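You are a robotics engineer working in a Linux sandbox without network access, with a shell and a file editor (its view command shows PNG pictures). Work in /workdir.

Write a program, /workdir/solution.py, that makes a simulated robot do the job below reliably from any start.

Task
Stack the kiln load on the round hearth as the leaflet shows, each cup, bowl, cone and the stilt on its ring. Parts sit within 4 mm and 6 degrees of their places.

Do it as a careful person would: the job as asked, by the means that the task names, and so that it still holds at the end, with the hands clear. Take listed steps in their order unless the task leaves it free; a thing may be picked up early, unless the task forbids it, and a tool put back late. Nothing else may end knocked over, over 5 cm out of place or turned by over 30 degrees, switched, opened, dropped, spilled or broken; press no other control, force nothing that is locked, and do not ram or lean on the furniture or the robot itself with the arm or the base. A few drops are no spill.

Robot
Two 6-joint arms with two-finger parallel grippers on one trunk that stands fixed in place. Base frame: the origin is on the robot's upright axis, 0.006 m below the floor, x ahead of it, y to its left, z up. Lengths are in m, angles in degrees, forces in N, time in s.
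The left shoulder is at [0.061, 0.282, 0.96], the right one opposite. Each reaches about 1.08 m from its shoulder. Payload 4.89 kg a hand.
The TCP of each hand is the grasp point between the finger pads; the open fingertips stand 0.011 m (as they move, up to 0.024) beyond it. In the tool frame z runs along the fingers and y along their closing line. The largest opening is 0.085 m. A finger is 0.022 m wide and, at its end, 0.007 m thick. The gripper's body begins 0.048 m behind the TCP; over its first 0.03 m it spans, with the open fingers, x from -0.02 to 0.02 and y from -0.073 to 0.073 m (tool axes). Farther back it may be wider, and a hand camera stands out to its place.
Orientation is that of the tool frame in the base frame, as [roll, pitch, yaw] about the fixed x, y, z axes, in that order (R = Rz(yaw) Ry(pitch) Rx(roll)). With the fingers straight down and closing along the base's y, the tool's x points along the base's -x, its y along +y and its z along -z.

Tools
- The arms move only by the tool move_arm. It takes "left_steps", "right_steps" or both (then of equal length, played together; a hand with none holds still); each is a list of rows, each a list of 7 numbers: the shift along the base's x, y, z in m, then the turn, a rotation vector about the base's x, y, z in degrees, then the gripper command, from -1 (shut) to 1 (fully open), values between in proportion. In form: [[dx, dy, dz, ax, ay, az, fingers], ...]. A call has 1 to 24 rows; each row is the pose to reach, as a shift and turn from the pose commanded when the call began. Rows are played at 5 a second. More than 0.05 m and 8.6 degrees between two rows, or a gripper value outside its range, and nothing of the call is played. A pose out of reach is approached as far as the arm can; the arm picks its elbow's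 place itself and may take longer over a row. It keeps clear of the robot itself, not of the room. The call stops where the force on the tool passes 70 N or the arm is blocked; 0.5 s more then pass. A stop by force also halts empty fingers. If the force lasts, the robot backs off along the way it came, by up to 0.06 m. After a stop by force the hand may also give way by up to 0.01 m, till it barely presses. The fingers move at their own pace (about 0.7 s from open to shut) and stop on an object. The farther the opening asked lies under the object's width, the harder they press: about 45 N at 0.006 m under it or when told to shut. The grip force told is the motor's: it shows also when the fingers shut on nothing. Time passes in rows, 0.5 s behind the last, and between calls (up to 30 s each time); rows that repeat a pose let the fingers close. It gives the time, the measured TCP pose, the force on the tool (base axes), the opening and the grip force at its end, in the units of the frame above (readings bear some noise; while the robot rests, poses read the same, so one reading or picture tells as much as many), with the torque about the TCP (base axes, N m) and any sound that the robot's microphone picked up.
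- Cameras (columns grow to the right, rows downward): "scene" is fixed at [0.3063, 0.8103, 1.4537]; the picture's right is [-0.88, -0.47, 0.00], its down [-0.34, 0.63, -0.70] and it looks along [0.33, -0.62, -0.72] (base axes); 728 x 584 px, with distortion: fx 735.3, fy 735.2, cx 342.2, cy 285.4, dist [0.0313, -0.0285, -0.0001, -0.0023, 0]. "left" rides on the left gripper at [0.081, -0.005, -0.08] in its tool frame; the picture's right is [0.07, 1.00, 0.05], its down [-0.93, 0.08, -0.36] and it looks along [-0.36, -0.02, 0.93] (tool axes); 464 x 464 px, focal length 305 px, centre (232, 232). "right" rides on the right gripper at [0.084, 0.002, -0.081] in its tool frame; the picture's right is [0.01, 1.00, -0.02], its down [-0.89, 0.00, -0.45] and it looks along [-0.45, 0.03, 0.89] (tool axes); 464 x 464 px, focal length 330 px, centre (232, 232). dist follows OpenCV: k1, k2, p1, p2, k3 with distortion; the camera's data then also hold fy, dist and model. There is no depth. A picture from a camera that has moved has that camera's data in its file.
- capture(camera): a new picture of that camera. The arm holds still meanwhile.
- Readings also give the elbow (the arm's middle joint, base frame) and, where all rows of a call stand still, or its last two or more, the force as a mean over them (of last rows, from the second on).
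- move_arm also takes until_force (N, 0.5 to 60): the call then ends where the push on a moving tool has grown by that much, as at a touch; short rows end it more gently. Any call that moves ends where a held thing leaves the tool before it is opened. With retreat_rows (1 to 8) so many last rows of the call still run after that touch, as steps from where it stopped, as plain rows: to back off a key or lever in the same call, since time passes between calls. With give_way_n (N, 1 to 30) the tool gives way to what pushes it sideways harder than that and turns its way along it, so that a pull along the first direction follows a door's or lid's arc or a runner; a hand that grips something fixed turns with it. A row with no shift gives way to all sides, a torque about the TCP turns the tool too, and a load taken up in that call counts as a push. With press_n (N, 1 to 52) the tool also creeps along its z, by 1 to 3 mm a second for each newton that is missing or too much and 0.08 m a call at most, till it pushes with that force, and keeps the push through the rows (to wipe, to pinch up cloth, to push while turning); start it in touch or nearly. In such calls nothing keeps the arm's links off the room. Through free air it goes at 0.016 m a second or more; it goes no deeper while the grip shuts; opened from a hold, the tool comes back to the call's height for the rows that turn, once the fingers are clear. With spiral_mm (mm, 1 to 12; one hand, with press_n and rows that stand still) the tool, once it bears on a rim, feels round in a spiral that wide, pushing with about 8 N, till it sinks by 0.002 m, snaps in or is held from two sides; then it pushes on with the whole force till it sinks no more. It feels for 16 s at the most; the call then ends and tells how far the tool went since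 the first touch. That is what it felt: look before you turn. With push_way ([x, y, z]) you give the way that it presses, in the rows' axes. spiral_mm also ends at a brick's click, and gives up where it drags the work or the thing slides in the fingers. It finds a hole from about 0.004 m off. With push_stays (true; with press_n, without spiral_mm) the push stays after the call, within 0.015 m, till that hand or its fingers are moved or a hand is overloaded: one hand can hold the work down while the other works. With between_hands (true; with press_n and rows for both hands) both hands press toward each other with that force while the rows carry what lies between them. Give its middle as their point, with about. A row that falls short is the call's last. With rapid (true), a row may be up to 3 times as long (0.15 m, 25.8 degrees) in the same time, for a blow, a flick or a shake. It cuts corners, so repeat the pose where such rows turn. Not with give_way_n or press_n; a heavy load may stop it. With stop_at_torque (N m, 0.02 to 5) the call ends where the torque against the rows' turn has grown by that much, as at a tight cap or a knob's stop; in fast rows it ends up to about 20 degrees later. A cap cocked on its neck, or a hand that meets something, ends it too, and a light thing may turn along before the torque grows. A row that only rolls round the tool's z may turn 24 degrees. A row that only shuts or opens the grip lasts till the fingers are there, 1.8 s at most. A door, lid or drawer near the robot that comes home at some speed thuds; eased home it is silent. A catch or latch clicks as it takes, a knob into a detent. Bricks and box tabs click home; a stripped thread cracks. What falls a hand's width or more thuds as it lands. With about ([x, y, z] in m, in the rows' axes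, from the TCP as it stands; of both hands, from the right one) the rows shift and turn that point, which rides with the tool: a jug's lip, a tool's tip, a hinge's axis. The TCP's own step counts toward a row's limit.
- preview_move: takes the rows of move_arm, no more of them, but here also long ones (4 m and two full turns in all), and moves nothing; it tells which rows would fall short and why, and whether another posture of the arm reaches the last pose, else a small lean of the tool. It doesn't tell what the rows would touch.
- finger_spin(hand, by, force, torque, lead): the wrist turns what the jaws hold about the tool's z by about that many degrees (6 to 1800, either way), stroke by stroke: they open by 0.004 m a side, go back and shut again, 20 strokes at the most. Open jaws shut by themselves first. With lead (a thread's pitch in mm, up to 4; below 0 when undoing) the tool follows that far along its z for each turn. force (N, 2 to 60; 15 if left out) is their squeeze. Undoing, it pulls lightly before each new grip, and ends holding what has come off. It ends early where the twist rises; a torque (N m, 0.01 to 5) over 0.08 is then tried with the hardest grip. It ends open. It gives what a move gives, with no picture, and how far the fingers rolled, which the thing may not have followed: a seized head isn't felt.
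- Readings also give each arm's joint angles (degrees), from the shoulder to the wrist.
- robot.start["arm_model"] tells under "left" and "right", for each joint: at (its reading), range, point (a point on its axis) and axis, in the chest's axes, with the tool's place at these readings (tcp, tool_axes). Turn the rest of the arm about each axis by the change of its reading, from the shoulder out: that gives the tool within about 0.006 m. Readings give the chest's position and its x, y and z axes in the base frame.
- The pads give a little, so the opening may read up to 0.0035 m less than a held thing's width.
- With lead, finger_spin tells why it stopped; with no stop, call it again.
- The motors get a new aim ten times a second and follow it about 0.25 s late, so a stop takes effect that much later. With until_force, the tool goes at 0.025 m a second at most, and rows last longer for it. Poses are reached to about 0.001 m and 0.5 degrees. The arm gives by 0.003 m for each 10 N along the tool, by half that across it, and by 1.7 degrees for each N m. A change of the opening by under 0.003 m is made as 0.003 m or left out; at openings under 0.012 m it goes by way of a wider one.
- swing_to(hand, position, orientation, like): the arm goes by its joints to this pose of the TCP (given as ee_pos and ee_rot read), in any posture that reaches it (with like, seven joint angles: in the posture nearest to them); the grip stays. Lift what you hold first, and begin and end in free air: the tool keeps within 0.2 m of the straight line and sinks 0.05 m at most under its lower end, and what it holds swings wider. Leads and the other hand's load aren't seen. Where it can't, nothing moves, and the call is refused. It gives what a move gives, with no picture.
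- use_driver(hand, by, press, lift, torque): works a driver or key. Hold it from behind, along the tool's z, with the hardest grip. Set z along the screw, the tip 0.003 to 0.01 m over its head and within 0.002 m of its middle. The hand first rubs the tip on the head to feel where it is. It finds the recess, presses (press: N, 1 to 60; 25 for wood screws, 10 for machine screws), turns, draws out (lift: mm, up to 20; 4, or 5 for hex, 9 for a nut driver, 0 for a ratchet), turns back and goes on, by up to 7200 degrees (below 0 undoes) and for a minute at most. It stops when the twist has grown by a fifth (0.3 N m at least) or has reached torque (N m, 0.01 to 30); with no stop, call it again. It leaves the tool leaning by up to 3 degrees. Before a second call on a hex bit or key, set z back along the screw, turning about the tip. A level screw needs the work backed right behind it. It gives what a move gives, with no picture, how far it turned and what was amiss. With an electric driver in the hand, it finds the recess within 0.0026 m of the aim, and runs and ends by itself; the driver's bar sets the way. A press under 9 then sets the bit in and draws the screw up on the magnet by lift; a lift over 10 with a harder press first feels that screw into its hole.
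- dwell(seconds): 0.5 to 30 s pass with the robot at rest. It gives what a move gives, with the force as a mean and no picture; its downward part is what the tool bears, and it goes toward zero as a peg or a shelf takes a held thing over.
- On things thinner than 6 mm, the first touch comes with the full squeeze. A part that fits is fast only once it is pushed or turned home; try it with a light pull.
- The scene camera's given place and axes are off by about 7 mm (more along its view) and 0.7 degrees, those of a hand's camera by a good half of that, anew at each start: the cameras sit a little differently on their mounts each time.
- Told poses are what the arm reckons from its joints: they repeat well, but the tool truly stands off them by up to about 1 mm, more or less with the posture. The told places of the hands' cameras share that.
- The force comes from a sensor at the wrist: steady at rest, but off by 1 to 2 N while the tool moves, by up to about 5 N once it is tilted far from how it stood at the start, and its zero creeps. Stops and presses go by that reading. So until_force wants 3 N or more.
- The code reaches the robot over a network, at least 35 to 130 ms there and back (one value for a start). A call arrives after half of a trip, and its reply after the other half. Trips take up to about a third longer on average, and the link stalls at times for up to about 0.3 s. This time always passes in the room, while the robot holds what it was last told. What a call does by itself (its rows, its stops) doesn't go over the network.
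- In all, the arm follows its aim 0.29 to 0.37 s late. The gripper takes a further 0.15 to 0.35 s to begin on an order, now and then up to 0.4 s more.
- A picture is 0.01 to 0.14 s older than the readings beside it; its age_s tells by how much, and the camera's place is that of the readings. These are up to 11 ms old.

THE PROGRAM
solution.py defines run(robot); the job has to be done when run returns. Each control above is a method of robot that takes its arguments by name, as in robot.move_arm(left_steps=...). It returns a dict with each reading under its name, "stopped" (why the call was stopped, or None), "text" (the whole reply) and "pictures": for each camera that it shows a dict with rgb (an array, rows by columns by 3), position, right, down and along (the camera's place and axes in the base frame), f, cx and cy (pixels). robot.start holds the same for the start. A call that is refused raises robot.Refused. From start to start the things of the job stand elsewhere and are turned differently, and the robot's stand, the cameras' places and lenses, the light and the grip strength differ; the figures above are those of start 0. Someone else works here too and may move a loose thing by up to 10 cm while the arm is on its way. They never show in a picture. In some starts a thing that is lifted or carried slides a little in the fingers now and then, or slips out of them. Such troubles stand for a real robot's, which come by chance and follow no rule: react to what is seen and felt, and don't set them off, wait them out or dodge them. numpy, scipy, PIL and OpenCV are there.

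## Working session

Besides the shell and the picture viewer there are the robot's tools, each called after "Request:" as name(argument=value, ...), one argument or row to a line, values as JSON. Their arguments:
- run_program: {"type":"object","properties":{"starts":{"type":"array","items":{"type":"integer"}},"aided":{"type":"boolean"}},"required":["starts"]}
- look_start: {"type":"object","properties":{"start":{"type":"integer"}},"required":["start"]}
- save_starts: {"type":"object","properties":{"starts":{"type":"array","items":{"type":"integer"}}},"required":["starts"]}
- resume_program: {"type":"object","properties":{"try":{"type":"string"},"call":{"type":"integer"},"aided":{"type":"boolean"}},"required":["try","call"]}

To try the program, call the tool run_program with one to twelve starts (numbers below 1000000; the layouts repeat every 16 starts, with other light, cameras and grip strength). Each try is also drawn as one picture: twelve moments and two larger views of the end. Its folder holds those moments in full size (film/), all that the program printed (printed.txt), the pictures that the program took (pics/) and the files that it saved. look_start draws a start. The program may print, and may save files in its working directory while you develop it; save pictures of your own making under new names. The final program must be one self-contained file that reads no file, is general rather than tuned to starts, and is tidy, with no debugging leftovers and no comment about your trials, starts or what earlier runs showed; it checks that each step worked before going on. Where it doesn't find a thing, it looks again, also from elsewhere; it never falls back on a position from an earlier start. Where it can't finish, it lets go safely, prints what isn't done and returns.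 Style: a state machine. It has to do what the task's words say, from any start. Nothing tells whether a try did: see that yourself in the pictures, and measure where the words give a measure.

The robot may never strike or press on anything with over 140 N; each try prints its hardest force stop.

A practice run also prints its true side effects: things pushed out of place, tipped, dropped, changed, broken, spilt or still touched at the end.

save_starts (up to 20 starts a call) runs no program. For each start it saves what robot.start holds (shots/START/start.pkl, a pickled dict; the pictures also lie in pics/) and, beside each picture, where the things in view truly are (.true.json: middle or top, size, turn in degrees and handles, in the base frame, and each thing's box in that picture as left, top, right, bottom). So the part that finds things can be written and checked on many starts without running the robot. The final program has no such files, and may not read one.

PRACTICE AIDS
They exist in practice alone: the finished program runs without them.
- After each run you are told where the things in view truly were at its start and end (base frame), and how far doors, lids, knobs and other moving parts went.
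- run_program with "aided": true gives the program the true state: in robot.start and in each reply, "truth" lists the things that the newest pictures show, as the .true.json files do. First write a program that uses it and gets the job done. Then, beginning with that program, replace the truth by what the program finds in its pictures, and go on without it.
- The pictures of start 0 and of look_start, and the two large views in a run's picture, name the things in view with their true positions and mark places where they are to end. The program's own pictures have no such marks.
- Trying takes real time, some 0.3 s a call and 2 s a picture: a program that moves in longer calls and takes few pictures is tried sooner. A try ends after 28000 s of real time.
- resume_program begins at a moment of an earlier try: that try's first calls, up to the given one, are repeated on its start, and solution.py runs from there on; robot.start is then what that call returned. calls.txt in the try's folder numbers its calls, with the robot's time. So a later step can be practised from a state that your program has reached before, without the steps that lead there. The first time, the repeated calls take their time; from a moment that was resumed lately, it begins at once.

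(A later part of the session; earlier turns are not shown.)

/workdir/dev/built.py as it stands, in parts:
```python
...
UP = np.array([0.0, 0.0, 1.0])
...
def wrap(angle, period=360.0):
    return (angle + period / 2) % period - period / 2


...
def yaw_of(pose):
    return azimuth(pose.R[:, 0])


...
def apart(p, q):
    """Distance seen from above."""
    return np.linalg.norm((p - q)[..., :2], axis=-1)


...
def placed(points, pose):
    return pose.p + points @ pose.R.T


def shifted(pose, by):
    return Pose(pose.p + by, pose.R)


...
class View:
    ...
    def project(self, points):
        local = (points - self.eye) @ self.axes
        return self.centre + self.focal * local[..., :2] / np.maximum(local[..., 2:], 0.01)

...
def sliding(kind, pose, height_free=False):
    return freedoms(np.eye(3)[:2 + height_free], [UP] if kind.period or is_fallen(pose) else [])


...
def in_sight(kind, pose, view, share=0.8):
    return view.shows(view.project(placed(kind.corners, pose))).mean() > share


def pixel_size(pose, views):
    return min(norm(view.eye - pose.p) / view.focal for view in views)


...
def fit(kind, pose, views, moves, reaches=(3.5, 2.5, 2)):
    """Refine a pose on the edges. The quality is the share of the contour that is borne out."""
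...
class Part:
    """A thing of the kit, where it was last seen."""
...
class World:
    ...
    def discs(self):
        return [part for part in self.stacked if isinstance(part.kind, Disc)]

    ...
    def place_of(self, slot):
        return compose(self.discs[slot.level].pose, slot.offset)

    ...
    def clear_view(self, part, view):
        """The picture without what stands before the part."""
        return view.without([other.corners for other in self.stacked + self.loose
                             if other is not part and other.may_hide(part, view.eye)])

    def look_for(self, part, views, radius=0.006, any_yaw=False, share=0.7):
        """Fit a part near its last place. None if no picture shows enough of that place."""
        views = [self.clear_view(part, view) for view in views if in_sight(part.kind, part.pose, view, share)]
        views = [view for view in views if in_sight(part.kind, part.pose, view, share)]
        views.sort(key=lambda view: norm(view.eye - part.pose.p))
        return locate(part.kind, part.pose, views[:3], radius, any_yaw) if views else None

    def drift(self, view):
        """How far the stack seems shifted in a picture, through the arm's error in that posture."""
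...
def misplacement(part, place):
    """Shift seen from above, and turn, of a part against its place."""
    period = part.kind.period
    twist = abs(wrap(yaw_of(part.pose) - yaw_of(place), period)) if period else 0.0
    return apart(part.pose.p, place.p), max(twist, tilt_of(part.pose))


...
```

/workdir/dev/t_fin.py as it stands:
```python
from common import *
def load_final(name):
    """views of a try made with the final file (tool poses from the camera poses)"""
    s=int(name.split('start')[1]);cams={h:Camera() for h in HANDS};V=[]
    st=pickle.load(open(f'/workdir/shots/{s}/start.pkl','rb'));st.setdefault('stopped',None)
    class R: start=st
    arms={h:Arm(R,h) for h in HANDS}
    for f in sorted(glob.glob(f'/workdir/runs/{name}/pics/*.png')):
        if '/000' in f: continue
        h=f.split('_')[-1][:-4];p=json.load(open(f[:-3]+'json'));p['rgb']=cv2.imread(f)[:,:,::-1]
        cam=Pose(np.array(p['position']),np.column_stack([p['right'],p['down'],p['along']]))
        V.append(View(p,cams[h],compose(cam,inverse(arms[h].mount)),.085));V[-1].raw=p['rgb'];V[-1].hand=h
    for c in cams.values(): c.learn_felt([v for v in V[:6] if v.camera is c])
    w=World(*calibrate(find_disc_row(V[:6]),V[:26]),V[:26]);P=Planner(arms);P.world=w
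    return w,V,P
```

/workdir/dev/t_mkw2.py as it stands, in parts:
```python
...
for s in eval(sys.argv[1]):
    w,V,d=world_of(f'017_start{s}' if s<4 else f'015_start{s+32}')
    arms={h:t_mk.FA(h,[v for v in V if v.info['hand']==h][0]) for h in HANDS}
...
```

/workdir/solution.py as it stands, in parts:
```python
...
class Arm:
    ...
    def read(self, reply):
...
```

Request:
run_program(
  starts=[20003,21029,22006,23016,24010,25009,26002,27022,28011,29007,30000,31005],
)

```text
start 20003: the program ran to its end; ended at 1115 s after 464 calls; force stops 0; side effects: none; picture: runs/021_start20003/film.png
truly, at the start (base frame, m): witness cone middle [0.787, -0.041, 0.72], turned -131.0 degrees; raw-glazed cup middle [0.65, -0.449, 0.726], turned 68.0 degrees; tall kiln prop middle [0.735, -0.474, 0.742], turned -123.0 degrees; raw-glazed cup middle [0.977, 0.131, 0.726], turned 174.0 degrees; tall kiln prop middle [0.663, -0.355, 0.742], turned 79.0 degrees; raw-glazed cup middle [0.746, 0.116, 0.726], turned 106.0 degrees; tall kiln prop middle [0.739, -0.383, 0.742], turned -119.0 degrees; kiln shelf middle [0.945, -0.021, 0.736], turned -110.0 degrees; witness cone middle [0.821, 0.046, 0.72], turned -103.0 degrees; raw-glazed bowl middle [0.711, -0.082, 0.715], turned 135.0 degrees; short kiln prop middle [0.751, -0.146, 0.735], turned 50.0 degrees; raw-glazed bowl middle [0.747, 0.035, 0.715], turned -9.0 degrees; short kiln prop middle [0.799, -0.556, 0.735], turned -31.0 degrees; raw-glazed bowl middle [0.677, -0.517, 0.715], turned -134.0 degrees; short kiln prop middle [0.807, 0.148, 0.735], turned 161.0 degrees; kiln shelf middle [0.897, -0.454, 0.736], turned -76.0 degrees
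truly, at the end (base frame, m): raw-glazed cup middle [0.826, -0.214, 0.755], turned 144.0 degrees; tall kiln prop middle [0.86, -0.164, 0.771], turned 93.0 degrees; raw-glazed cup middle [0.911, -0.193, 0.755], turned 90.0 degrees; kiln shelf middle [0.876, -0.226, 0.801], turned -106.0 degrees; raw-glazed bowl middle [0.827, -0.212, 0.823], turned 134.0 degrees; short kiln prop middle [0.939, -0.245, 0.843], turned 33.0 degrees; short kiln prop middle [0.861, -0.163, 0.843], turned -1.0 degrees; raw-glazed bowl middle [0.913, -0.191, 0.823], turned -105.0 degrees; short kiln prop middle [0.829, -0.271, 0.843], turned 70.0 degrees; kiln shelf middle [0.876, -0.225, 0.866], turned -106.0 degrees; kiln stilt middle [0.873, -0.228, 0.878], turned 133.0 degrees; raw-glazed pot middle [0.877, -0.226, 0.907], turned -80.0 degrees
SET_DOWN: the stilt meets something above its place
The kiln load is stacked.

start 21029: the program ran to its end; ended at 993 s after 398 calls; force stops 0; side effects: none; picture: runs/021_start21029/film.png
truly, at the start (base frame, m): witness cone middle [0.672, 0.245, 0.712], turned 49.0 degrees; raw-glazed cup middle [0.675, 0.331, 0.718], turned -53.0 degrees; tall kiln prop middle [0.632, 0.368, 0.733], turned -135.0 degrees; raw-glazed cup middle [0.739, 0.247, 0.718], turned 22.0 degrees; tall kiln prop middle [0.773, 0.157, 0.733], turned 2.0 degrees; raw-glazed cup middle [0.764, -0.077, 0.718], turned -122.0 degrees; tall kiln prop middle [0.735, 0.373, 0.733], turned 106.0 degrees; kiln shelf middle [0.87, 0.397, 0.73], turned -99.0 degrees; witness cone middle [0.822, -0.115, 0.712], turned -160.0 degrees; raw-glazed bowl middle [0.779, 0.001, 0.707], turned 18.0 degrees; short kiln prop middle [0.874, -0.194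, 0.726], turned 81.0 degrees; raw-glazed bowl middle [0.711, 0.47, 0.707], turned 127.0 degrees; short kiln prop middle [0.829, -0.226, 0.726], turned -163.0 degrees; raw-glazed bowl middle [0.766, -0.199, 0.707], turned 107.0 degrees; short kiln prop middle [0.837, -0.036, 0.726], turned 105.0 degrees; kiln shelf middle [1.012, -0.052, 0.73], turned -52.0 degrees
truly, at the end (base frame, m): raw-glazed cup middle [0.875, 0.195, 0.746], turned -70.0 degrees; tall kiln prop middle [0.998, 0.159, 0.761], turned -152.0 degrees; raw-glazed cup middle [0.943, 0.126, 0.746], turned -123.0 degrees; tall kiln prop middle [0.877, 0.131, 0.761], turned 89.0 degrees; kiln shelf middle [0.929, 0.179, 0.789], turned -106.0 degrees; raw-glazed bowl middle [0.942, 0.124, 0.81], turned 32.0 degrees; short kiln prop middle [0.878, 0.13, 0.829], turned 95.0 degrees; short kiln prop middle [0.913, 0.248, 0.829], turned -89.0 degrees; raw-glazed bowl middle [0.875, 0.194, 0.81], turned 136.0 degrees; short kiln prop middle [0.998, 0.159, 0.829], turned 118.0 degrees; kiln shelf middle [0.93, 0.179, 0.851], turned 14.0 degrees; kiln stilt middle [0.934, 0.177, 0.863], turned -107.0 degrees; raw-glazed pot middle [0.929, 0.179, 0.89], turned 80.0 degrees; mould foot middle [0.576, 0.71, 0.704], turned -40.0 degrees; mould collar middle [0.663, 0.583, 0.7], turned -108.0 degrees
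The kiln load is stacked.

start 22006: the program ran to its end; ended at 1086 s after 428 calls; force stops 0; side effects: none; picture: runs/021_start22006/film.png
truly, at the start (base frame, m): witness cone middle [0.536, -0.421, 0.74], turned -176.0 degrees; raw-glazed cup middle [0.659, 0.059, 0.745], turned 180.0 degrees; tall kiln prop middle [0.598, -0.199, 0.76], turned 32.0 degrees; raw-glazed cup middle [0.74, 0.074, 0.745], turned -136.0 degrees; tall kiln prop middle [0.633, -0.033, 0.76], turned 114.0 degrees; raw-glazed cup middle [0.622, -0.295, 0.745], turned -15.0 degrees; tall kiln prop middle [0.741, 0.143, 0.76], turned 1.0 degrees; kiln shelf middle [0.909, 0.073, 0.758], turned -119.0 degrees; witness cone middle [0.61, -0.515, 0.74], turned -129.0 degrees; raw-glazed bowl middle [0.961, -0.154, 0.736], turned -74.0 degrees; short kiln prop middle [0.796, 0.307, 0.753], turned -111.0 degrees; raw-glazed bowl middle [0.589, -0.459, 0.736], turned 62.0 degrees; short kiln prop middle [0.645, -0.36, 0.753], turned -132.0 degrees; raw-glazed bowl middle [0.662, -0.192, 0.736], turned 160.0 degrees; short kiln prop middle [0.775, 0.238, 0.753], turned -83.0 degrees; kiln shelf middle [0.773, -0.405, 0.758], turned -72.0 degrees
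truly, at the end (base frame, m): raw-glazed cup middle [0.839, -0.089, 0.771], turned -142.0 degrees; tall kiln prop middle [0.782, -0.071, 0.785], turned 107.0 degrees; kiln shelf middle [0.808, -0.131, 0.812], turned -96.0 degrees; short kiln prop middle [0.782, -0.071, 0.849], turned -146.0 degrees; short kiln prop middle [0.873, -0.138, 0.849], turned -124.0 degrees; raw-glazed bowl middle [0.84, -0.09, 0.831], turned 154.0 degrees; short kiln prop middle [0.769, -0.184, 0.849], turned -89.0 degrees; kiln shelf middle [0.808, -0.131, 0.869], turned -96.0 degrees; kiln stilt middle [0.811, -0.132, 0.88], turned -96.0 degrees; raw-glazed pot middle [0.808, -0.131, 0.905], turned -92.0 degrees
The kiln load is stacked.

start 23016: the program ran to its end; ended at 994 s after 406 calls; force stops 0; side effects: none; picture: runs/021_start23016/film.png
truly, at the start (base frame, m): witness cone middle [0.785, 0.142, 0.736], turned 105.0 degrees; raw-glazed cup middle [0.562, -0.383, 0.741], turned -111.0 degrees; tall kiln prop middle [0.764, -0.008, 0.758], turned -89.0 degrees; raw-glazed cup middle [0.615, -0.271, 0.741], turned -123.0 degrees; tall kiln prop middle [0.871, 0.295, 0.758], turned -17.0 degrees; raw-glazed cup middle [0.622, -0.107, 0.741], turned -88.0 degrees; tall kiln prop middle [0.624, -0.47, 0.758], turned -159.0 degrees; kiln shelf middle [0.909, 0.105, 0.752], turned -136.0 degrees; witness cone middle [0.695, -0.19, 0.736], turned 146.0 degrees; raw-glazed bowl middle [0.733, 0.252, 0.731], turned 16.0 degrees; short kiln prop middle [0.693, 0.141, 0.751], turned -100.0 degrees; raw-glazed bowl middle [0.566, -0.454, 0.731], turned 167.0 degrees; short kiln prop middle [0.656, -0.334, 0.751], turned -84.0 degrees; raw-glazed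 bowl middle [0.668, 0.067, 0.731], turned -97.0 degrees; short kiln prop middle [0.757, 0.315, 0.751], turned -92.0 degrees; kiln shelf middle [0.822, -0.413, 0.752], turned -91.0 degrees
truly, at the end (base frame, m): raw-glazed cup middle [0.801, -0.137, 0.771], turned -94.0 degrees; tall kiln prop middle [0.79, -0.197, 0.787], turned -61.0 degrees; raw-glazed cup middle [0.892, -0.134, 0.771], turned -86.0 degrees; tall kiln prop middle [0.845, -0.095, 0.787], turned -112.0 degrees; kiln shelf middle [0.847, -0.161, 0.882], turned -118.0 degrees; witness cone middle [0.847, -0.162, 0.765], turned -118.0 degrees; raw-glazed bowl middle [0.8, -0.135, 0.839], turned -12.0 degrees; short kiln prop middle [0.906, -0.193, 0.859], turned -129.0 degrees; raw-glazed bowl middle [0.892, -0.133, 0.839], turned -162.0 degrees; short kiln prop middle [0.845, -0.095, 0.859], turned -67.0 degrees; short kiln prop middle [0.79, -0.197, 0.859], turned -136.0 degrees; kiln shelf middle [0.847, -0.161, 0.817], turned -118.0 degrees; kiln stilt middle [0.85, -0.163, 0.895], turned -119.0 degrees; raw-glazed pot middle [0.847, -0.161, 0.923], turned -104.0 degrees
The kiln load is stacked.

start 24010: the program ran to its end; ended at 1042 s after 414 calls; force stops 0; side effects: none; picture: runs/021_start24010/film.png
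truly, at the start (base frame, m): witness cone middle [0.755, -0.146, 0.664], turned 43.0 degrees; raw-glazed cup middle [0.754, -0.044, 0.67], turned -133.0 degrees; tall kiln prop middle [0.829, -0.207, 0.685], turned 103.0 degrees; raw-glazed cup middle [0.768, 0.197, 0.67], turned 140.0 degrees; tall kiln prop middle [0.914, 0.409, 0.685], turned 146.0 degrees; raw-glazed cup middle [0.735, -0.322, 0.67], turned 146.0 degrees; tall kiln prop middle [0.924, -0.417, 0.685], turned -58.0 degrees; kiln shelf middle [0.972, 0.188, 0.682], turned -98.0 degrees; witness cone middle [0.768, 0.019, 0.664], turned -63.0 degrees; raw-glazed bowl middle [0.71, 0.226, 0.66], turned 172.0 degrees; short kiln prop middle [0.739, 0.306, 0.678], turned -31.0 degrees; raw-glazed bowl middle [0.803, -0.289, 0.66], turned 180.0 degrees; short kiln prop middle [0.783, 0.287, 0.678], turned -87.0 degrees; raw-glazed bowl middle [0.845, -0.388, 0.66], turned -171.0 degrees; short kiln prop middle [0.8, -0.358, 0.678], turned -99.0 degrees; kiln shelf middle [0.964, -0.279, 0.682], turned -52.0 degrees
truly, at the end (base frame, m): raw-glazed cup middle [0.88, 0.009, 0.697], turned 121.0 degrees; tall kiln prop middle [0.935, 0.018, 0.712], turned 127.0 degrees; tall kiln prop middle [0.841, -0.03, 0.712], turned -31.0 degrees; kiln shelf middle [0.901, -0.033, 0.799], turned -153.0 degrees; raw-glazed bowl middle [0.949, -0.035, 0.759], turned 155.0 degrees; short kiln prop middle [0.934, 0.018, 0.778], turned -79.0 degrees; raw-glazed bowl middle [0.881, 0.01, 0.759], turned -169.0 degrees; short kiln prop middle [0.841, -0.03, 0.778], turned -104.0 degrees; short kiln prop middle [0.929, -0.087, 0.778], turned -71.0 degrees; kiln shelf middle [0.901, -0.033, 0.739], turned -33.0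 degrees; kiln stilt middle [0.903, -0.029, 0.811], turned -34.0 degrees; raw-glazed pot middle [0.901, -0.033, 0.837], turned -114.0 degrees
The kiln load is stacked.

start 25009: the program ran to its end; ended at 1068 s after 406 calls; force stops 0; side effects: none; picture: runs/021_start25009/film.png
truly, at the start (base frame, m): witness cone middle [1.013, 0.163, 0.783], turned -87.0 degrees; raw-glazed cup middle [0.612, 0.5, 0.79], turned -150.0 degrees; tall kiln prop middle [0.732, -0.377, 0.808], turned 139.0 degrees; raw-glazed cup middle [0.767, 0.525, 0.79], turned 119.0 degrees; tall kiln prop middle [0.616, 0.396, 0.808], turned -162.0 degrees; raw-glazed cup middle [0.811, -0.378, 0.79], turned 173.0 degrees; tall kiln prop middle [0.551, 0.339, 0.808], turned -90.0 degrees; kiln shelf middle [0.829, 0.341, 0.802], turned -96.0 degrees; witness cone middle [0.666, -0.329, 0.783], turned 7.0 degrees; raw-glazed bowl middle [0.587, 0.146, 0.778], turned -62.0 degrees; short kiln prop middle [0.672, -0.384, 0.801], turned 155.0 degrees; raw-glazed bowl middle [0.665, 0.064, 0.778], turned 27.0 degrees; short kiln prop middle [0.658, 0.246, 0.801], turned 168.0 degrees; raw-glazed bowl middle [0.654, -0.22, 0.778], turned -90.0 degrees; short kiln prop middle [0.584, 0.228, 0.801], turned -124.0 degrees; kiln shelf middle [0.948, -0.237, 0.802], turned -60.0 degrees
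truly, at the end (base frame, m): raw-glazed cup middle [0.914, 0.022, 0.824], turned 74.0 degrees; tall kiln prop middle [0.855, -0.006, 0.842], turned 167.0 degrees; raw-glazed cup middle [0.819, 0.05, 0.824], turned -157.0 degrees; kiln shelf middle [0.873, 0.063, 0.95], turned -75.0 degrees; raw-glazed bowl middle [0.82, 0.049, 0.901], turned -63.0 degrees; short kiln prop middle [0.823, 0.115, 0.924], turned -175.0 degrees; raw-glazed bowl middle [0.914, 0.023, 0.901], turned 27.0 degrees; short kiln prop middle [0.855, -0.006, 0.924], turned 153.0 degrees; short kiln prop middle [0.943, 0.082, 0.924], turned -124.0 degrees; kiln shelf middle [0.874, 0.064, 0.876], turned -75.0 degrees; kiln stilt middle [0.87, 0.066, 0.964], turned 45.0 degrees; raw-glazed pot middle [0.872, 0.063, 0.997], turned 41.0 degrees; mould foot middle [0.536, 0.72, 0.774], turned -63.0 degrees; mould collar middle [0.628, 0.589, 0.768], turned -87.0 degrees; mould half middle [0.702, 0.755, 0.788], turned -48.0 degrees; nylon spacer middle [0.764, 0.602, 0.765], turned -30.0 degrees
The kiln load is stacked.

start 26002: the program ran to its end; ended at 1046 s after 429 calls; force stops 0; side effects: none; picture: runs/021_start26002/film.png
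truly, at the start (base frame, m): witness cone middle [0.668, -0.237, 0.741], turned -164.0 degrees; raw-glazed cup middle [0.708, 0.242, 0.747], turned 161.0 degrees; tall kiln prop middle [0.758, -0.226, 0.761], turned -168.0 degrees; raw-glazed cup middle [0.797, 0.335, 0.747], turned 176.0 degrees; tall kiln prop middle [0.667, -0.135, 0.761], turned -163.0 degrees; raw-glazed cup middle [0.722, -0.033, 0.747], turned 7.0 degrees; tall kiln prop middle [0.743, -0.386, 0.761], turned 163.0 degrees; kiln shelf middle [0.91, 0.148, 0.759], turned -124.0 degrees; witness cone middle [0.768, 0.284, 0.741], turned 131.0 degrees; raw-glazed bowl middle [0.749, 0.091, 0.737], turned 26.0 degrees; short kiln prop middle [0.675, -0.062, 0.755], turned -26.0 degrees; raw-glazed bowl middle [0.739, -0.16, 0.737], turned -146.0 degrees; short kiln prop middle [0.73, -0.282, 0.755], turned 49.0 degrees; raw-glazed bowl middle [0.663, -0.353, 0.737], turned -73.0 degrees; short kiln prop middle [0.688, 0.086, 0.755], turned -94.0 degrees; kiln shelf middle [0.933, -0.27, 0.759], turned -81.0 degrees
truly, at the end (base frame, m): tall kiln prop middle [0.867, -0.096, 0.787], turned -156.0 degrees; raw-glazed cup middle [0.922, -0.113, 0.772], turned 23.0 degrees; tall kiln prop middle [0.977, -0.095, 0.787], turned 178.0 degrees; kiln shelf middle [0.921, -0.065, 0.813], turned -120.0 degrees; short kiln prop middle [0.976, -0.096, 0.85], turned -41.0 degrees; short kiln prop middle [0.921, 0.0, 0.85], turned 63.0 degrees; raw-glazed bowl middle [0.921, -0.114, 0.832], turned -58.0 degrees; short kiln prop middle [0.867, -0.096, 0.85], turned -115.0 degrees; kiln shelf middle [0.922, -0.064, 0.87], turned -120.0 degrees; kiln stilt middle [0.919, -0.066, 0.882], turned 120.0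 degrees; raw-glazed pot middle [0.923, -0.064, 0.907], turned -38.0 degrees; clamp bar middle [0.734, 0.723, 0.729], turned -95.0 degrees
The kiln load is stacked.

start 27022: the program ran to its end; ended at 1059 s after 416 calls; force stops 0; side effects: none; picture: runs/021_start27022/film.png
truly, at the start (base frame, m): witness cone middle [0.787, 0.209, 0.753], turned 156.0 degrees; raw-glazed cup middle [0.701, 0.181, 0.758], turned -139.0 degrees; tall kiln prop middle [0.737, 0.235, 0.773], turned -150.0 degrees; raw-glazed cup middle [0.54, -0.031, 0.758], turned 86.0 degrees; tall kiln prop middle [0.856, 0.229, 0.773], turned 178.0 degrees; raw-glazed cup middle [0.453, -0.091, 0.758], turned 120.0 degrees; tall kiln prop middle [0.942, 0.329, 0.773], turned 41.0 degrees; kiln shelf middle [0.908, 0.1, 0.77], turned -173.0 degrees; witness cone middle [0.38, -0.087, 0.753], turned -71.0 degrees; raw-glazed bowl middle [0.579, 0.086, 0.748], turned -109.0 degrees; short kiln prop middle [0.818, 0.337, 0.766], turned 126.0 degrees; raw-glazed bowl middle [0.471, -0.004, 0.748], turned -147.0 degrees; short kiln prop middle [0.805, 0.249, 0.766], turned 103.0 degrees; raw-glazed bowl middle [0.409, -0.136, 0.748], turned 122.0 degrees; short kiln prop middle [0.541, 0.034, 0.766], turned -41.0 degrees; kiln shelf middle [0.618, -0.218, 0.77], turned -130.0 degrees
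truly, at the end (base frame, m): raw-glazed cup middle [0.822, -0.055, 0.785], turned -149.0 degrees; raw-glazed cup middle [0.736, -0.016, 0.785], turned 76.0 degrees; tall kiln prop middle [0.699, -0.067, 0.799], turned 94.0 degrees; tall kiln prop middle [0.797, 0.002, 0.799], turned 15.0 degrees; kiln shelf middle [0.768, -0.062, 0.885], turned -145.0 degrees; raw-glazed bowl middle [0.737, -0.016, 0.846], turned -84.0 degrees; short kiln prop middle [0.797, 0.002, 0.864], turned 101.0 degrees; short kiln prop middle [0.7, -0.067, 0.864], turned 78.0 degrees; raw-glazed bowl middle [0.821, -0.055, 0.846], turned 112.0 degrees; short kiln prop middle [0.808, -0.116, 0.864], turned -65.0 degrees; kiln shelf middle [0.768, -0.06, 0.826], turned -144.0 degrees; kiln stilt middle [0.77, -0.058, 0.896], turned -24.0 degrees; raw-glazed pot middle [0.768, -0.062, 0.922], turned -145.0 degrees
The kiln load is stacked.

start 28011: the program ran to its end; ended at 1007 s after 406 calls; force stops 0; side effects: none; picture: runs/021_start28011/film.png
truly, at the start (base frame, m): witness cone middle [0.726, 0.183, 0.77], turned 63.0 degrees; raw-glazed cup middle [0.716, -0.142, 0.776], turned -140.0 degrees; tall kiln prop middle [0.703, -0.259, 0.793], turned 138.0 degrees; raw-glazed cup middle [0.728, -0.204, 0.776], turned -108.0 degrees; tall kiln prop middle [0.681, -0.006, 0.793], turned -86.0 degrees; raw-glazed cup middle [0.662, -0.303, 0.776], turned 173.0 degrees; tall kiln prop middle [0.827, 0.288, 0.793], turned -122.0 degrees; kiln shelf middle [0.97, 0.164, 0.79], turned -122.0 degrees; witness cone middle [0.73, -0.002, 0.77], turned -62.0 degrees; raw-glazed bowl middle [0.637, -0.212, 0.765], turned 0.0 degrees; short kiln prop middle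 [0.799, 0.052, 0.786], turned -54.0 degrees; raw-glazed bowl middle [0.643, -0.058, 0.765], turned -159.0 degrees; short kiln prop middle [0.786, 0.151, 0.786], turned -62.0 degrees; raw-glazed bowl middle [0.707, -0.458, 0.765], turned 175.0 degrees; short kiln prop middle [0.609, -0.387, 0.786], turned 90.0 degrees; kiln shelf middle [0.907, -0.36, 0.79], turned -57.0 degrees
truly, at the end (base frame, m): witness cone middle [0.94, -0.11, 0.801], turned -73.0 degrees; raw-glazed cup middle [0.984, -0.153, 0.807], turned -92.0 degrees; raw-glazed cup middle [0.879, -0.128, 0.807], turned -107.0 degrees; tall kiln prop middle [0.921, -0.187, 0.824], turned -99.0 degrees; raw-glazed cup middle [0.953, -0.05, 0.807], turned -170.0 degrees; tall kiln prop middle [0.882, -0.056, 0.824], turned -165.0 degrees; kiln shelf middle [0.939, -0.111, 0.922], turned 166.0 degrees; raw-glazed bowl middle [0.88, -0.129, 0.877], turned 2.0 degrees; short kiln prop middle [1.014, -0.089, 0.898], turned -67.0 degrees; raw-glazed bowl middle [0.983, -0.154, 0.877], turned -173.0 degrees; short kiln prop middle [0.882, -0.057, 0.898], turned -105.0 degrees; short kiln prop middle [0.92, -0.187, 0.898], turned 106.0 degrees; kiln shelf middle [0.939, -0.111, 0.855], turned -74.0 degrees; kiln stilt middle [0.934, -0.109, 0.935], turned 47.0 degrees; raw-glazed pot middle [0.939, -0.111, 0.965], turned 54.0 degrees
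The kiln load is stacked.

start 29007: the program ran to its end; ended at 1049 s after 414 calls; force stops 0; side effects: none; picture: runs/021_start29007/film.png
truly, at the start (base frame, m): witness cone middle [0.646, -0.273, 0.787], turned -171.0 degrees; raw-glazed cup middle [0.679, -0.106, 0.793], turned 32.0 degrees; tall kiln prop middle [0.643, -0.524, 0.809], turned -36.0 degrees; raw-glazed cup middle [0.557, -0.419, 0.793], turned -19.0 degrees; tall kiln prop middle [0.878, 0.251, 0.809], turned -148.0 degrees; raw-glazed cup middle [0.67, 0.049, 0.793], turned 44.0 degrees; tall kiln prop middle [0.666, -0.331, 0.809], turned 70.0 degrees; kiln shelf middle [0.917, 0.064, 0.807], turned -143.0 degrees; witness cone middle [0.709, 0.225, 0.787], turned -80.0 degrees; raw-glazed bowl middle [0.592, -0.185, 0.782], turned 4.0 degrees; short kiln prop middle [0.769, 0.273, 0.802], turned -55.0 degrees; raw-glazed bowl middle [0.6, -0.32, 0.782], turned 167.0 degrees; short kiln prop middle [0.647, -0.432, 0.802], turned -87.0 degrees; raw-glazed bowl middle [0.535, -0.505, 0.782], turned -27.0 degrees; short kiln prop middle [0.736, -0.02, 0.802], turned 138.0 degrees; kiln shelf middle [0.796, -0.467, 0.807], turned -73.0 degrees
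truly, at the end (base frame, m): witness cone middle [0.834, -0.145, 0.898], turned -65.0 degrees; raw-glazed cup middle [0.837, -0.088, 0.823], turned 8.0 degrees; tall kiln prop middle [0.772, -0.106, 0.84], turned 179.0 degrees; tall kiln prop middle [0.899, -0.112, 0.84], turned 82.0 degrees; kiln shelf middle [0.834, -0.146, 0.938], turned 177.0 degrees; short kiln prop middle [0.773, -0.106, 0.914], turned -72.0 degrees; raw-glazed bowl middle [0.838, -0.089, 0.893], turned 180.0 degrees; short kiln prop middle [0.9, -0.113, 0.914], turned -60.0 degrees; short kiln prop middle [0.83, -0.22, 0.914], turned 120.0 degrees; kiln shelf middle [0.834, -0.146, 0.871], turned -63.0 degrees; raw-glazed pot middle [0.835, -0.146, 0.981], turned 87.0 degrees
The kiln load is stacked.

start 30000: the program ran to its end; ended at 1030 s after 398 calls; force stops 0; side effects: none; picture: runs/021_start30000/film.png
truly, at the start (base frame, m): witness cone middle [0.607, 0.021, 0.699], turned -88.0 degrees; raw-glazed cup middle [0.677, 0.284, 0.705], turned -39.0 degrees; tall kiln prop middle [0.708, 0.347, 0.721], turned 93.0 degrees; raw-glazed cup middle [0.767, 0.576, 0.705], turned -150.0 degrees; tall kiln prop middle [0.753, -0.122, 0.721], turned 23.0 degrees; raw-glazed cup middle [0.63, 0.153, 0.705], turned 153.0 degrees; tall kiln prop middle [0.569, 0.337, 0.721], turned 168.0 degrees; kiln shelf middle [0.838, 0.443, 0.717], turned -116.0 degrees; witness cone middle [0.707, 0.2, 0.699], turned 83.0 degrees; raw-glazed bowl middle [0.678, 0.024, 0.694], turned -73.0 degrees; short kiln prop middle [0.588, 0.54, 0.715], turned -66.0 degrees; raw-glazed bowl middle [0.688, -0.076, 0.694], turned 39.0 degrees; short kiln prop middle [0.744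, -0.197, 0.715], turned 119.0 degrees; raw-glazed bowl middle [0.67, -0.2, 0.694], turned -136.0 degrees; short kiln prop middle [0.727, -0.246, 0.715], turned -155.0 degrees; kiln shelf middle [0.896, -0.092, 0.717], turned -64.0 degrees
truly, at the end (base frame, m): raw-glazed cup middle [0.809, 0.153, 0.735], turned 166.0 degrees; tall kiln prop middle [0.854, 0.203, 0.751], turned 157.0 degrees; kiln shelf middle [0.865, 0.129, 0.847], turned -113.0 degrees; short kiln prop middle [0.933, 0.102, 0.823], turned -103.0 degrees; short kiln prop middle [0.855, 0.203, 0.823], turned 171.0 degrees; raw-glazed bowl middle [0.81, 0.151, 0.803], turned -113.0 degrees; short kiln prop middle [0.806, 0.085, 0.823], turned -133.0 degrees; kiln shelf middle [0.864, 0.13, 0.781], turned -113.0 degrees; kiln stilt middle [0.864, 0.134, 0.859], turned 7.0 degrees; raw-glazed pot middle [0.864, 0.13, 0.889], turned -115.0 degrees; mould collar middle [0.574, 0.661, 0.687], turned -128.0 degrees
The kiln load is stacked.

start 31005: the program ran to its end; ended at 1093 s after 437 calls; force stops 0; side effects: none; picture: runs/021_start31005/film.png
truly, at the start (base frame, m): witness cone middle [0.735, 0.113, 0.802], turned -89.0 degrees; raw-glazed cup middle [0.645, 0.12, 0.808], turned -94.0 degrees; tall kiln prop middle [0.657, 0.197, 0.825], turned 106.0 degrees; raw-glazed cup middle [0.805, 0.417, 0.808], turned -24.0 degrees; tall kiln prop middle [0.718, -0.254, 0.825], turned -5.0 degrees; raw-glazed cup middle [0.71, -0.162, 0.808], turned 21.0 degrees; tall kiln prop middle [0.757, 0.392, 0.825], turned -156.0 degrees; kiln shelf middle [0.92, 0.268, 0.822], turned -127.0 degrees; witness cone middle [0.655, -0.14, 0.802], turned 151.0 degrees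; raw-glazed bowl middle [0.67, -0.335, 0.796], turned -65.0 degrees; short kiln prop middle [0.766, -0.322, 0.817], turned 180.0 degrees; raw-glazed bowl middle [0.643, -0.07, 0.796], turned -41.0 degrees; short kiln prop middle [0.656, 0.31, 0.817], turned 95.0 degrees; raw-glazed bowl middle [0.741, -0.406, 0.796], turned 172.0 degrees; short kiln prop middle [0.721, 0.239, 0.817], turned 102.0 degrees; kiln shelf middle [0.943, -0.276, 0.822], turned -75.0 degrees
truly, at the end (base frame, m): raw-glazed cup middle [0.856, 0.015, 0.839], turned 24.0 degrees; tall kiln prop middle [0.818, -0.038, 0.856], turned 15.0 degrees; tall kiln prop middle [0.92, 0.032, 0.856], turned 179.0 degrees; kiln shelf middle [0.889, -0.031, 0.955], turned -145.0 degrees; short kiln prop middle [0.93, -0.09, 0.931], turned -161.0 degrees; short kiln prop middle [0.819, -0.038, 0.931], turned 69.0 degrees; raw-glazed bowl middle [0.858, 0.014, 0.91], turned -137.0 degrees; short kiln prop middle [0.92, 0.032, 0.931], turned 91.0 degrees; kiln shelf middle [0.89, -0.032, 0.887], turned -26.0 degrees; kiln stilt middle [0.891, -0.036, 0.968], turned -145.0 degrees; raw-glazed pot middle [0.889, -0.031, 0.998], turned -108.0 degrees
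The kiln load is stacked.
```

```bash
cd /workdir/runs/021_start20003 && ls . film | tr '\n' ' '; echo; tail -n 64 calls.txt | head -30 | cut -c1-150; python3 - <<'EOF'
import cv2,glob,numpy as np
f=sorted(glob.glob('/workdir/runs/021_start20003/pics/*.png'))[-12:]
im=[cv2.putText(cv2.resize(cv2.imread(x),(340,340)),x.split('/')[-1],(5,18),0,.6,(0,0,255),2) for x in f]
cv2.imwrite('/tmp/o2.png',np.vstack([np.hstack(im[:4]),np.hstack(im[4:8])]))
EOF
```

```text
.: calls.txt film film.png pics printed.txt solution.py  film: 00_0s.png 01_40s.png 02_64s.png 03_146s.png 04_214s.png 05_268s.png 06_373s.png 07_461s.png 08_648s.png 09_888s.png 10_985s.png 11_1115s.png 
401 979.8 s move_arm
402 981.7 s move_arm
403 983.2 s move_arm
404 984.5 s move_arm
405 987.4 s move_arm
406 987.5 s capture
407 993.1 s move_arm
408 994.1 s move_arm
409 997.9 s move_arm
410 1002.7 s swing_to
411 1005.6 s move_arm
412 1005.7 s capture
413 1008.2 s move_arm
414 1010.8 s move_arm
415 1010.8 s capture
416 1013.1 s move_arm
417 1014.8 s move_arm
418 1019.5 s move_arm
419 1019.6 s capture
420 1021.1 s move_arm
421 1022.6 s move_arm
422 1024.1 s move_arm
423 1028.4 s move_arm
424 1029.9 s move_arm
425 1032.6 s move_arm
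426 1034.1 s move_arm
427 1035.8 s move_arm
428 1038.1 s move_arm
429 1038.2 s capture
430 1044.1 s move_arm
```

View /tmp/o2.png

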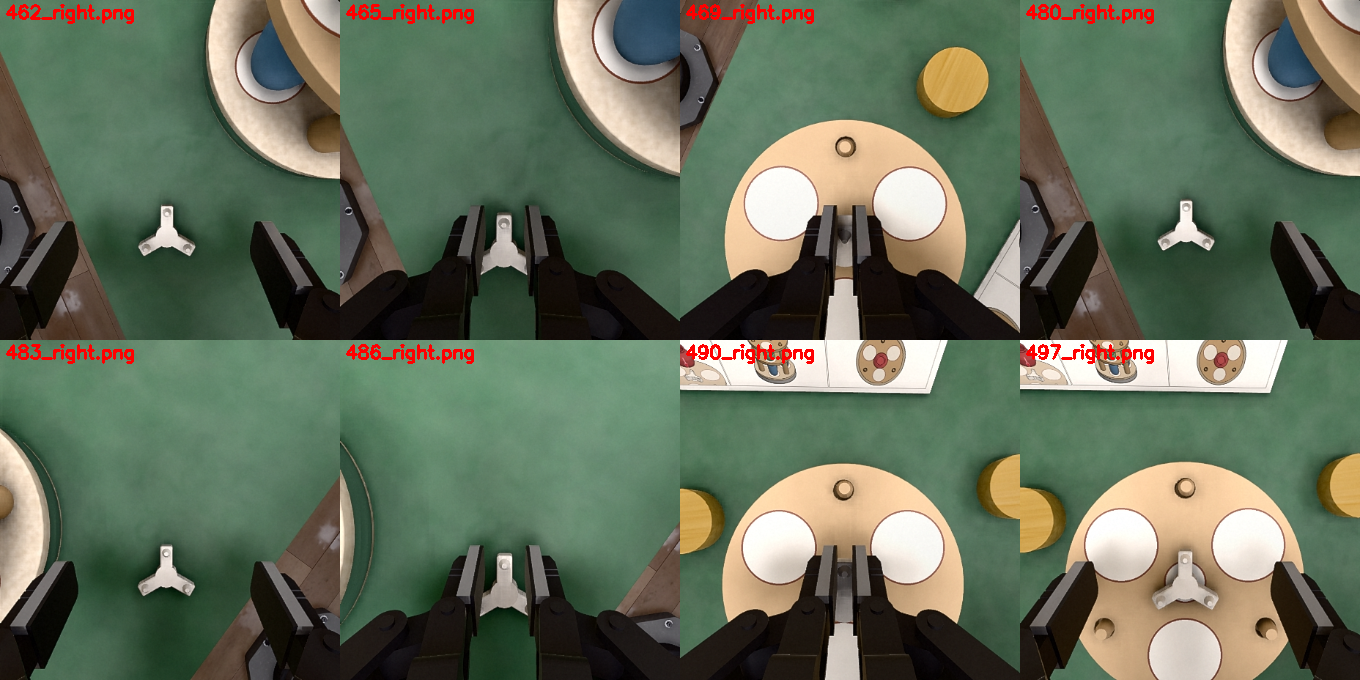

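Request:
save_starts(
  starts=[20003,21029,22006,23016,24010,25009,26002,27022,28011,29007,30000,31005],
)

```text
shots/20003: start.pkl, pics/000_scene.true.json, pics/000_right.true.json, pics/000_left.true.json
shots/21029: start.pkl, pics/000_scene.true.json, pics/000_right.true.json, pics/000_left.true.json
shots/22006: start.pkl, pics/000_scene.true.json, pics/000_right.true.json, pics/000_left.true.json
shots/23016: start.pkl, pics/000_scene.true.json, pics/000_right.true.json, pics/000_left.true.json
shots/24010: start.pkl, pics/000_scene.true.json, pics/000_right.true.json, pics/000_left.true.json
shots/25009: start.pkl, pics/000_scene.true.json, pics/000_right.true.json, pics/000_left.true.json
shots/26002: start.pkl, pics/000_scene.true.json, pics/000_right.true.json, pics/000_left.true.json
shots/27022: start.pkl, pics/000_scene.true.json, pics/000_right.true.json, pics/000_left.true.json
shots/28011: start.pkl, pics/000_scene.true.json, pics/000_right.true.json, pics/000_left.true.json
shots/29007: start.pkl, pics/000_scene.true.json, pics/000_right.true.json, pics/000_left.true.json
shots/30000: start.pkl, pics/000_scene.true.json, pics/000_right.true.json, pics/000_left.true.json
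shots/31005: start.pkl, pics/000_scene.true.json, pics/000_right.true.json, pics/000_left.true.json
```

```bash
cd /workdir/dev && cat > t_ver.py <<'EOF'
from t_fin import *
# true end places (mm) of cups, bowls, cones, shelves, pot; then true yaw of shelves and stilt
T={4163:([825,-212,912,-192,876,-227,827,-213,912,-191,875,-228,876,-228],[-107,-107,133]),
20003:([826,-214,911,-193,876,-226,827,-212,913,-191,876,-225,877,-226],[-106,-106,133]),
21029:([875,195,943,126,929,179,942,124,875,194,930,179,929,179],[-106,14,-107]),
22006:([839,-89,808,-131,840,-90,808,-131],[-96,-96,-96]),
23016:([801,-137,892,-134,847,-161,847,-162,800,-135,892,-133],[-118,-118,-119]),
24010:([880,9,901,-33,949,-35,881,10],[-153,-33,-34]),
25009:([914,22,819,50,873,63,820,49,914,23,874,64,872,63],[-75,-75,45]),
26002:([922,-113,921,-65,921,-114,922,-64,923,-64],[-120,-120,120]),
27022:([822,-55,736,-16,768,-62,737,-16,821,-55,768,-60],[-145,-144,-24]),
28011:([940,-110,984,-153,879,-128,953,-50,939,-111,880,-129,983,-154],[166,-74,47,-73]),
29007:([834,-145,837,-88,834,-146,838,-89,835,-146],[177,-63,-65]),
30000:([809,153,865,129,810,151,864,130],[-113,-113,7]),
31005:([856,15,889,-31,858,14,890,-32],[-145,-26,-145])}
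for s in eval(sys.argv[1]):
    w,V,P=load_final(('020' if s==4163 else '021')+f'_start{s}');V=V[26:]
    ideal=np.array([placed(sl.offset.p,w.hearth.pose) for sl in w.slots])
    te=max(apart(ideal[:,:2],p).min() for p in np.reshape(T[s][0],(-1,2))/1e3);ty=max(abs(wrap(y-30-yaw_of(w.hearth.pose),120)) for y in T[s][1])
    w.loose=[];E=[];shots=[]
    def best(parts,pool):
        def sc(v):
            if not all(in_sight(p.kind,p.pose,v) for p in parts): return 0
            return np.mean([fit(p.kind,p.pose,[w.clear_view(p,v)],sliding(p.kind,p.pose)).quality for p in parts])
        return max(pool,key=sc)
    for group in (w.slots[:7],w.slots[7:15],w.slots[15:17],w.slots[17:]):
        for sl in group: sl.part=Part(sl.kind,w.place_of(sl))
        parts=[sl.part for sl in group if isinstance(sl.kind,Kind)];v=best(parts,V);V=V[V.index(v):]
        d=w.drift(v)
        for p in parts:
            r=w.look_for(p,[v],share=0.2)
            E.append((p.kind.name,r.quality,*misplacement(Part(p.kind,shifted(r.pose,-d)),p.pose)) if r else (p.kind.name,0,0,0))
        c=v.project(w.discs[-1].pose.p+UP*.02);z=170/(2.7*w.discs[-1].kind.radius/pixel_size(w.discs[-1].pose,[v]))
        shots.append(cv2.warpAffine(v.raw[:,:,::-1].copy(),np.array([[z,0,85-z*c[0]],[0,z,85-z*c[1]]]),(170,170),flags=cv2.INTER_AREA))
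    cv2.imwrite(f'/tmp/v{s}.png',np.hstack(shots))
    print(s,'truth: %.1f mm %.1f deg | pictures: %d parts, least fit %.2f, worst %.1f mm %.1f deg'%(te*1e3,ty,len(E),min(e[1] for e in E),1e3*max(e[2] for e in E),max(e[3] for e in E)),flush=True)
    del w,V,P,v
EOF
export OMP_NUM_THREADS=1; sleep 20; (python3 t_ver.py '[4163,20003,21029,22006,23016,24010,25009]' > /tmp/a.txt 2>&1 & python3 t_ver.py '[26002,27022,28011,29007,30000,31005]' > /tmp/b.txt 2>&1; wait); cat /tmp/a.txt /tmp/b.txt; python3 -c "
import cv2,numpy as np
S=[20003,21029,22006,23016,24010,25009,26002,27022,28011,29007,30000,31005];I=[cv2.imread(f'/tmp/v{s}.png') for s in S]
cv2.imwrite('/tmp/v.png',np.hstack([np.vstack(I[:6]),np.vstack(I[6:])]))"
```

```text
4163 truth: 1.6 mm 0.5 deg | pictures: 16 parts, least fit 0.74, worst 1.4 mm 4.4 deg
20003 truth: 2.5 mm 0.6 deg | pictures: 16 parts, least fit 0.10, worst 2.4 mm 4.5 deg
21029 truth: 1.3 mm 0.8 deg | pictures: 16 parts, least fit 0.68, worst 1.3 mm 2.2 deg
22006 truth: 1.4 mm 0.1 deg | pictures: 16 parts, least fit 0.77, worst 0.9 mm 2.8 deg
23016 truth: 2.4 mm 0.6 deg | pictures: 16 parts, least fit 0.81, worst 1.8 mm 4.5 deg
Traceback (most recent call last):
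  File "/workdir/dev/t_ver.py", line 29, in <module>
    d=w.drift(v)
  File "/workdir/dev/built.py", line 1246, in drift
    raise Setback("the stack is not where it was")
built.Setback: the stack is not where it was
Traceback (most recent call last):
  File "/workdir/dev/t_ver.py", line 29, in <module>
    d=w.drift(v)
  File "/workdir/dev/built.py", line 1246, in drift
    raise Setback("the stack is not where it was")
built.Setback: the stack is not where it was[ WARN:0@0.014] global loadsave.cpp:275 findDecoder imread_('/tmp/v24010.png'): can't open/read file: check file path/integrity
[ WARN:0@0.014] global loadsave.cpp:275 findDecoder imread_('/tmp/v25009.png'): can't open/read file: check file path/integrity
[ WARN:0@0.014] global loadsave.cpp:275 findDecoder imread_('/tmp/v26002.png'): can't open/read file: check file path/integrity
[ WARN:0@0.014] global loadsave.cpp:275 findDecoder imread_('/tmp/v27022.png'): can't open/read file: check file path/integrity
[ WARN:0@0.014] global loadsave.cpp:275 findDecoder imread_('/tmp/v28011.png'): can't open/read file: check file path/integrity
[ WARN:0@0.014] global loadsave.cpp:275 findDecoder imread_('/tmp/v29007.png'): can't open/read file: check file path/integrity
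[ WARN:0@0.014] global loadsave.cpp:275 findDecoder imread_('/tmp/v30000.png'): can't open/read file: check file path/integrity
[ WARN:0@0.014] global loadsave.cpp:275 findDecoder imread_('/tmp/v31005.png'): can't open/read file: check file path/integrity
Traceback (most recent call last):
  File "<string>", line 4, in <module>
    cv2.imwrite('/tmp/v.png',np.hstack([np.vstack(I[:6]),np.vstack(I[6:])]))
                                        ~~~~~~~~~^^^^^^^
ValueError: all the input arrays must have same number of dimensions, but the array at index 0 has 3 dimension(s) and the array at index 4 has 2 dimension(s)
```

```bash
cd /workdir/dev && md5sum ../solution.py ../runs/021_start20003/solution.py && python3 - <<'EOF'
s=open('t_ver.py').read()
s=s[:s.index('    def best(parts,pool):')]+'''    def drift(v):
        disc=w.discs[-1]
        if not in_sight(disc.kind,disc.pose,v,0.3): return None
        try: d=w.drift(v)
        except Setback: return None
        return d if d.any() else None
    for group in (w.slots[:7],w.slots[7:15],w.slots[15:17],w.slots[17:]):
        for sl in group:
            p=sl.part=Part(sl.kind,w.place_of(sl))
            if isinstance(p.kind,Disc): continue
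            R=[]
            for v in V:
                d=drift(v) if in_sight(p.kind,p.pose,v,0.4) else None
                if d is not None:
                    r=fit(p.kind,shifted(p.pose,d),[w.clear_view(p,v)],sliding(p.kind,p.pose),(5,3.5,2.5,2))
                    R.append((r.quality,*misplacement(Part(p.kind,shifted(r.pose,-d)),p.pose)))
            good=np.array([r for r in R if r[0]>0.6] or [(0,9,999)])
            E.append((p.kind.name,good[:,0].max(),np.median(good[:,1]),np.median(good[:,2])))
        parts=[sl.part for sl in group if isinstance(sl.kind,Kind)]
        v=max((v for v in V if drift(v) is not None),key=lambda v:np.mean([fit(p.kind,p.pose,[w.clear_view(p,v)],sliding(p.kind,p.pose)).quality for p in parts]));V=V[V.index(v):]
        c=v.project(w.discs[-1].pose.p+UP*.02);z=170/(2.7*w.discs[-1].kind.radius/pixel_size(w.discs[-1].pose,[v]))
        shots.append(cv2.warpAffine(v.raw[:,:,::-1].copy(),np.array([[z,0,85-z*c[0]],[0,z,85-z*c[1]]]),(170,170),flags=cv2.INTER_AREA))
    cv2.imwrite(f'/tmp/v{s}.png',np.hstack(shots))
    q,m,a=min(E,key=lambda e:e[1]),max(E,key=lambda e:e[2]),max(E,key=lambda e:e[3])
    print(s,'truth %.1f mm %.1f deg | %d parts, least fit %.2f (%s), worst %.1f mm (%s) %.1f deg (%s)'%(te*1e3,ty,len(E),q[1],q[0],1e3*m[2],m[0],a[3],a[0]),flush=True)
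    del w,V,P,v
'''
open('t_ver.py','w').write(s)
EOF
export OMP_NUM_THREADS=1; (timeout 560 python3 t_ver.py '[20003,24010,25009,4163,21029,22006,23016]' > /tmp/a.txt 2>&1 & timeout 560 python3 t_ver.py '[26002,27022,28011,29007,30000,31005]' > /tmp/b.txt 2>&1; wait); cat /tmp/a.txt /tmp/b.txt
```

```text
3766bd97dbbc0df6cdd1dadf14a0d569  ../solution.py
3766bd97dbbc0df6cdd1dadf14a0d569  ../runs/021_start20003/solution.py
20003 truth 2.5 mm 0.6 deg | 16 parts, least fit 0.82 (pot), worst 1.7 mm (short prop) 3.0 deg (cone)
24010 truth 1.3 mm 0.6 deg | 16 parts, least fit 0.00 (stilt), worst 9000.0 mm (stilt) 999.0 deg (stilt)
25009 truth 2.4 mm 0.3 deg | 16 parts, least fit 0.87 (pot), worst 1.8 mm (bowl) 0.8 deg (cone)
4163 truth 1.6 mm 0.5 deg | 16 parts, least fit 0.80 (pot), worst 1.0 mm (bowl) 2.6 deg (cone)
21029 truth 1.3 mm 0.8 deg | 16 parts, least fit 0.81 (stilt), worst 1.3 mm (stilt) 1.6 deg (cone)
22006 truth 1.4 mm 0.1 deg | 16 parts, least fit 0.86 (stilt), worst 0.9 mm (tall prop) 2.4 deg (cone)
23016 truth 2.4 mm 0.6 deg | 16 parts, least fit 0.81 (pot), worst 1.8 mm (bowl) 1.6 deg (cone)
26002 truth 1.3 mm 0.2 deg | 16 parts, least fit 0.00 (pot), worst 9000.0 mm (pot) 999.0 deg (pot)
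27022 truth 2.6 mm 0.7 deg | 16 parts, least fit 0.75 (pot), worst 1.0 mm (cup) 2.3 deg (cone)
28011 truth 2.5 mm 0.5 deg | 16 parts, least fit 0.00 (stilt), worst 9000.0 mm (stilt) 999.0 deg (stilt)
29007 truth 1.7 mm 2.3 deg | 16 parts, least fit 0.78 (tall prop), worst 1.2 mm (cone) 2.1 deg (cone)
30000 truth 2.0 mm 0.7 deg | 16 parts, least fit 0.77 (pot), worst 2.0 mm (cone) 4.0 deg (cone)
31005 truth 1.8 mm 0.6 deg | 16 parts, least fit 0.00 (stilt), worst 9000.0 mm (stilt) 999.0 deg (stilt)
```

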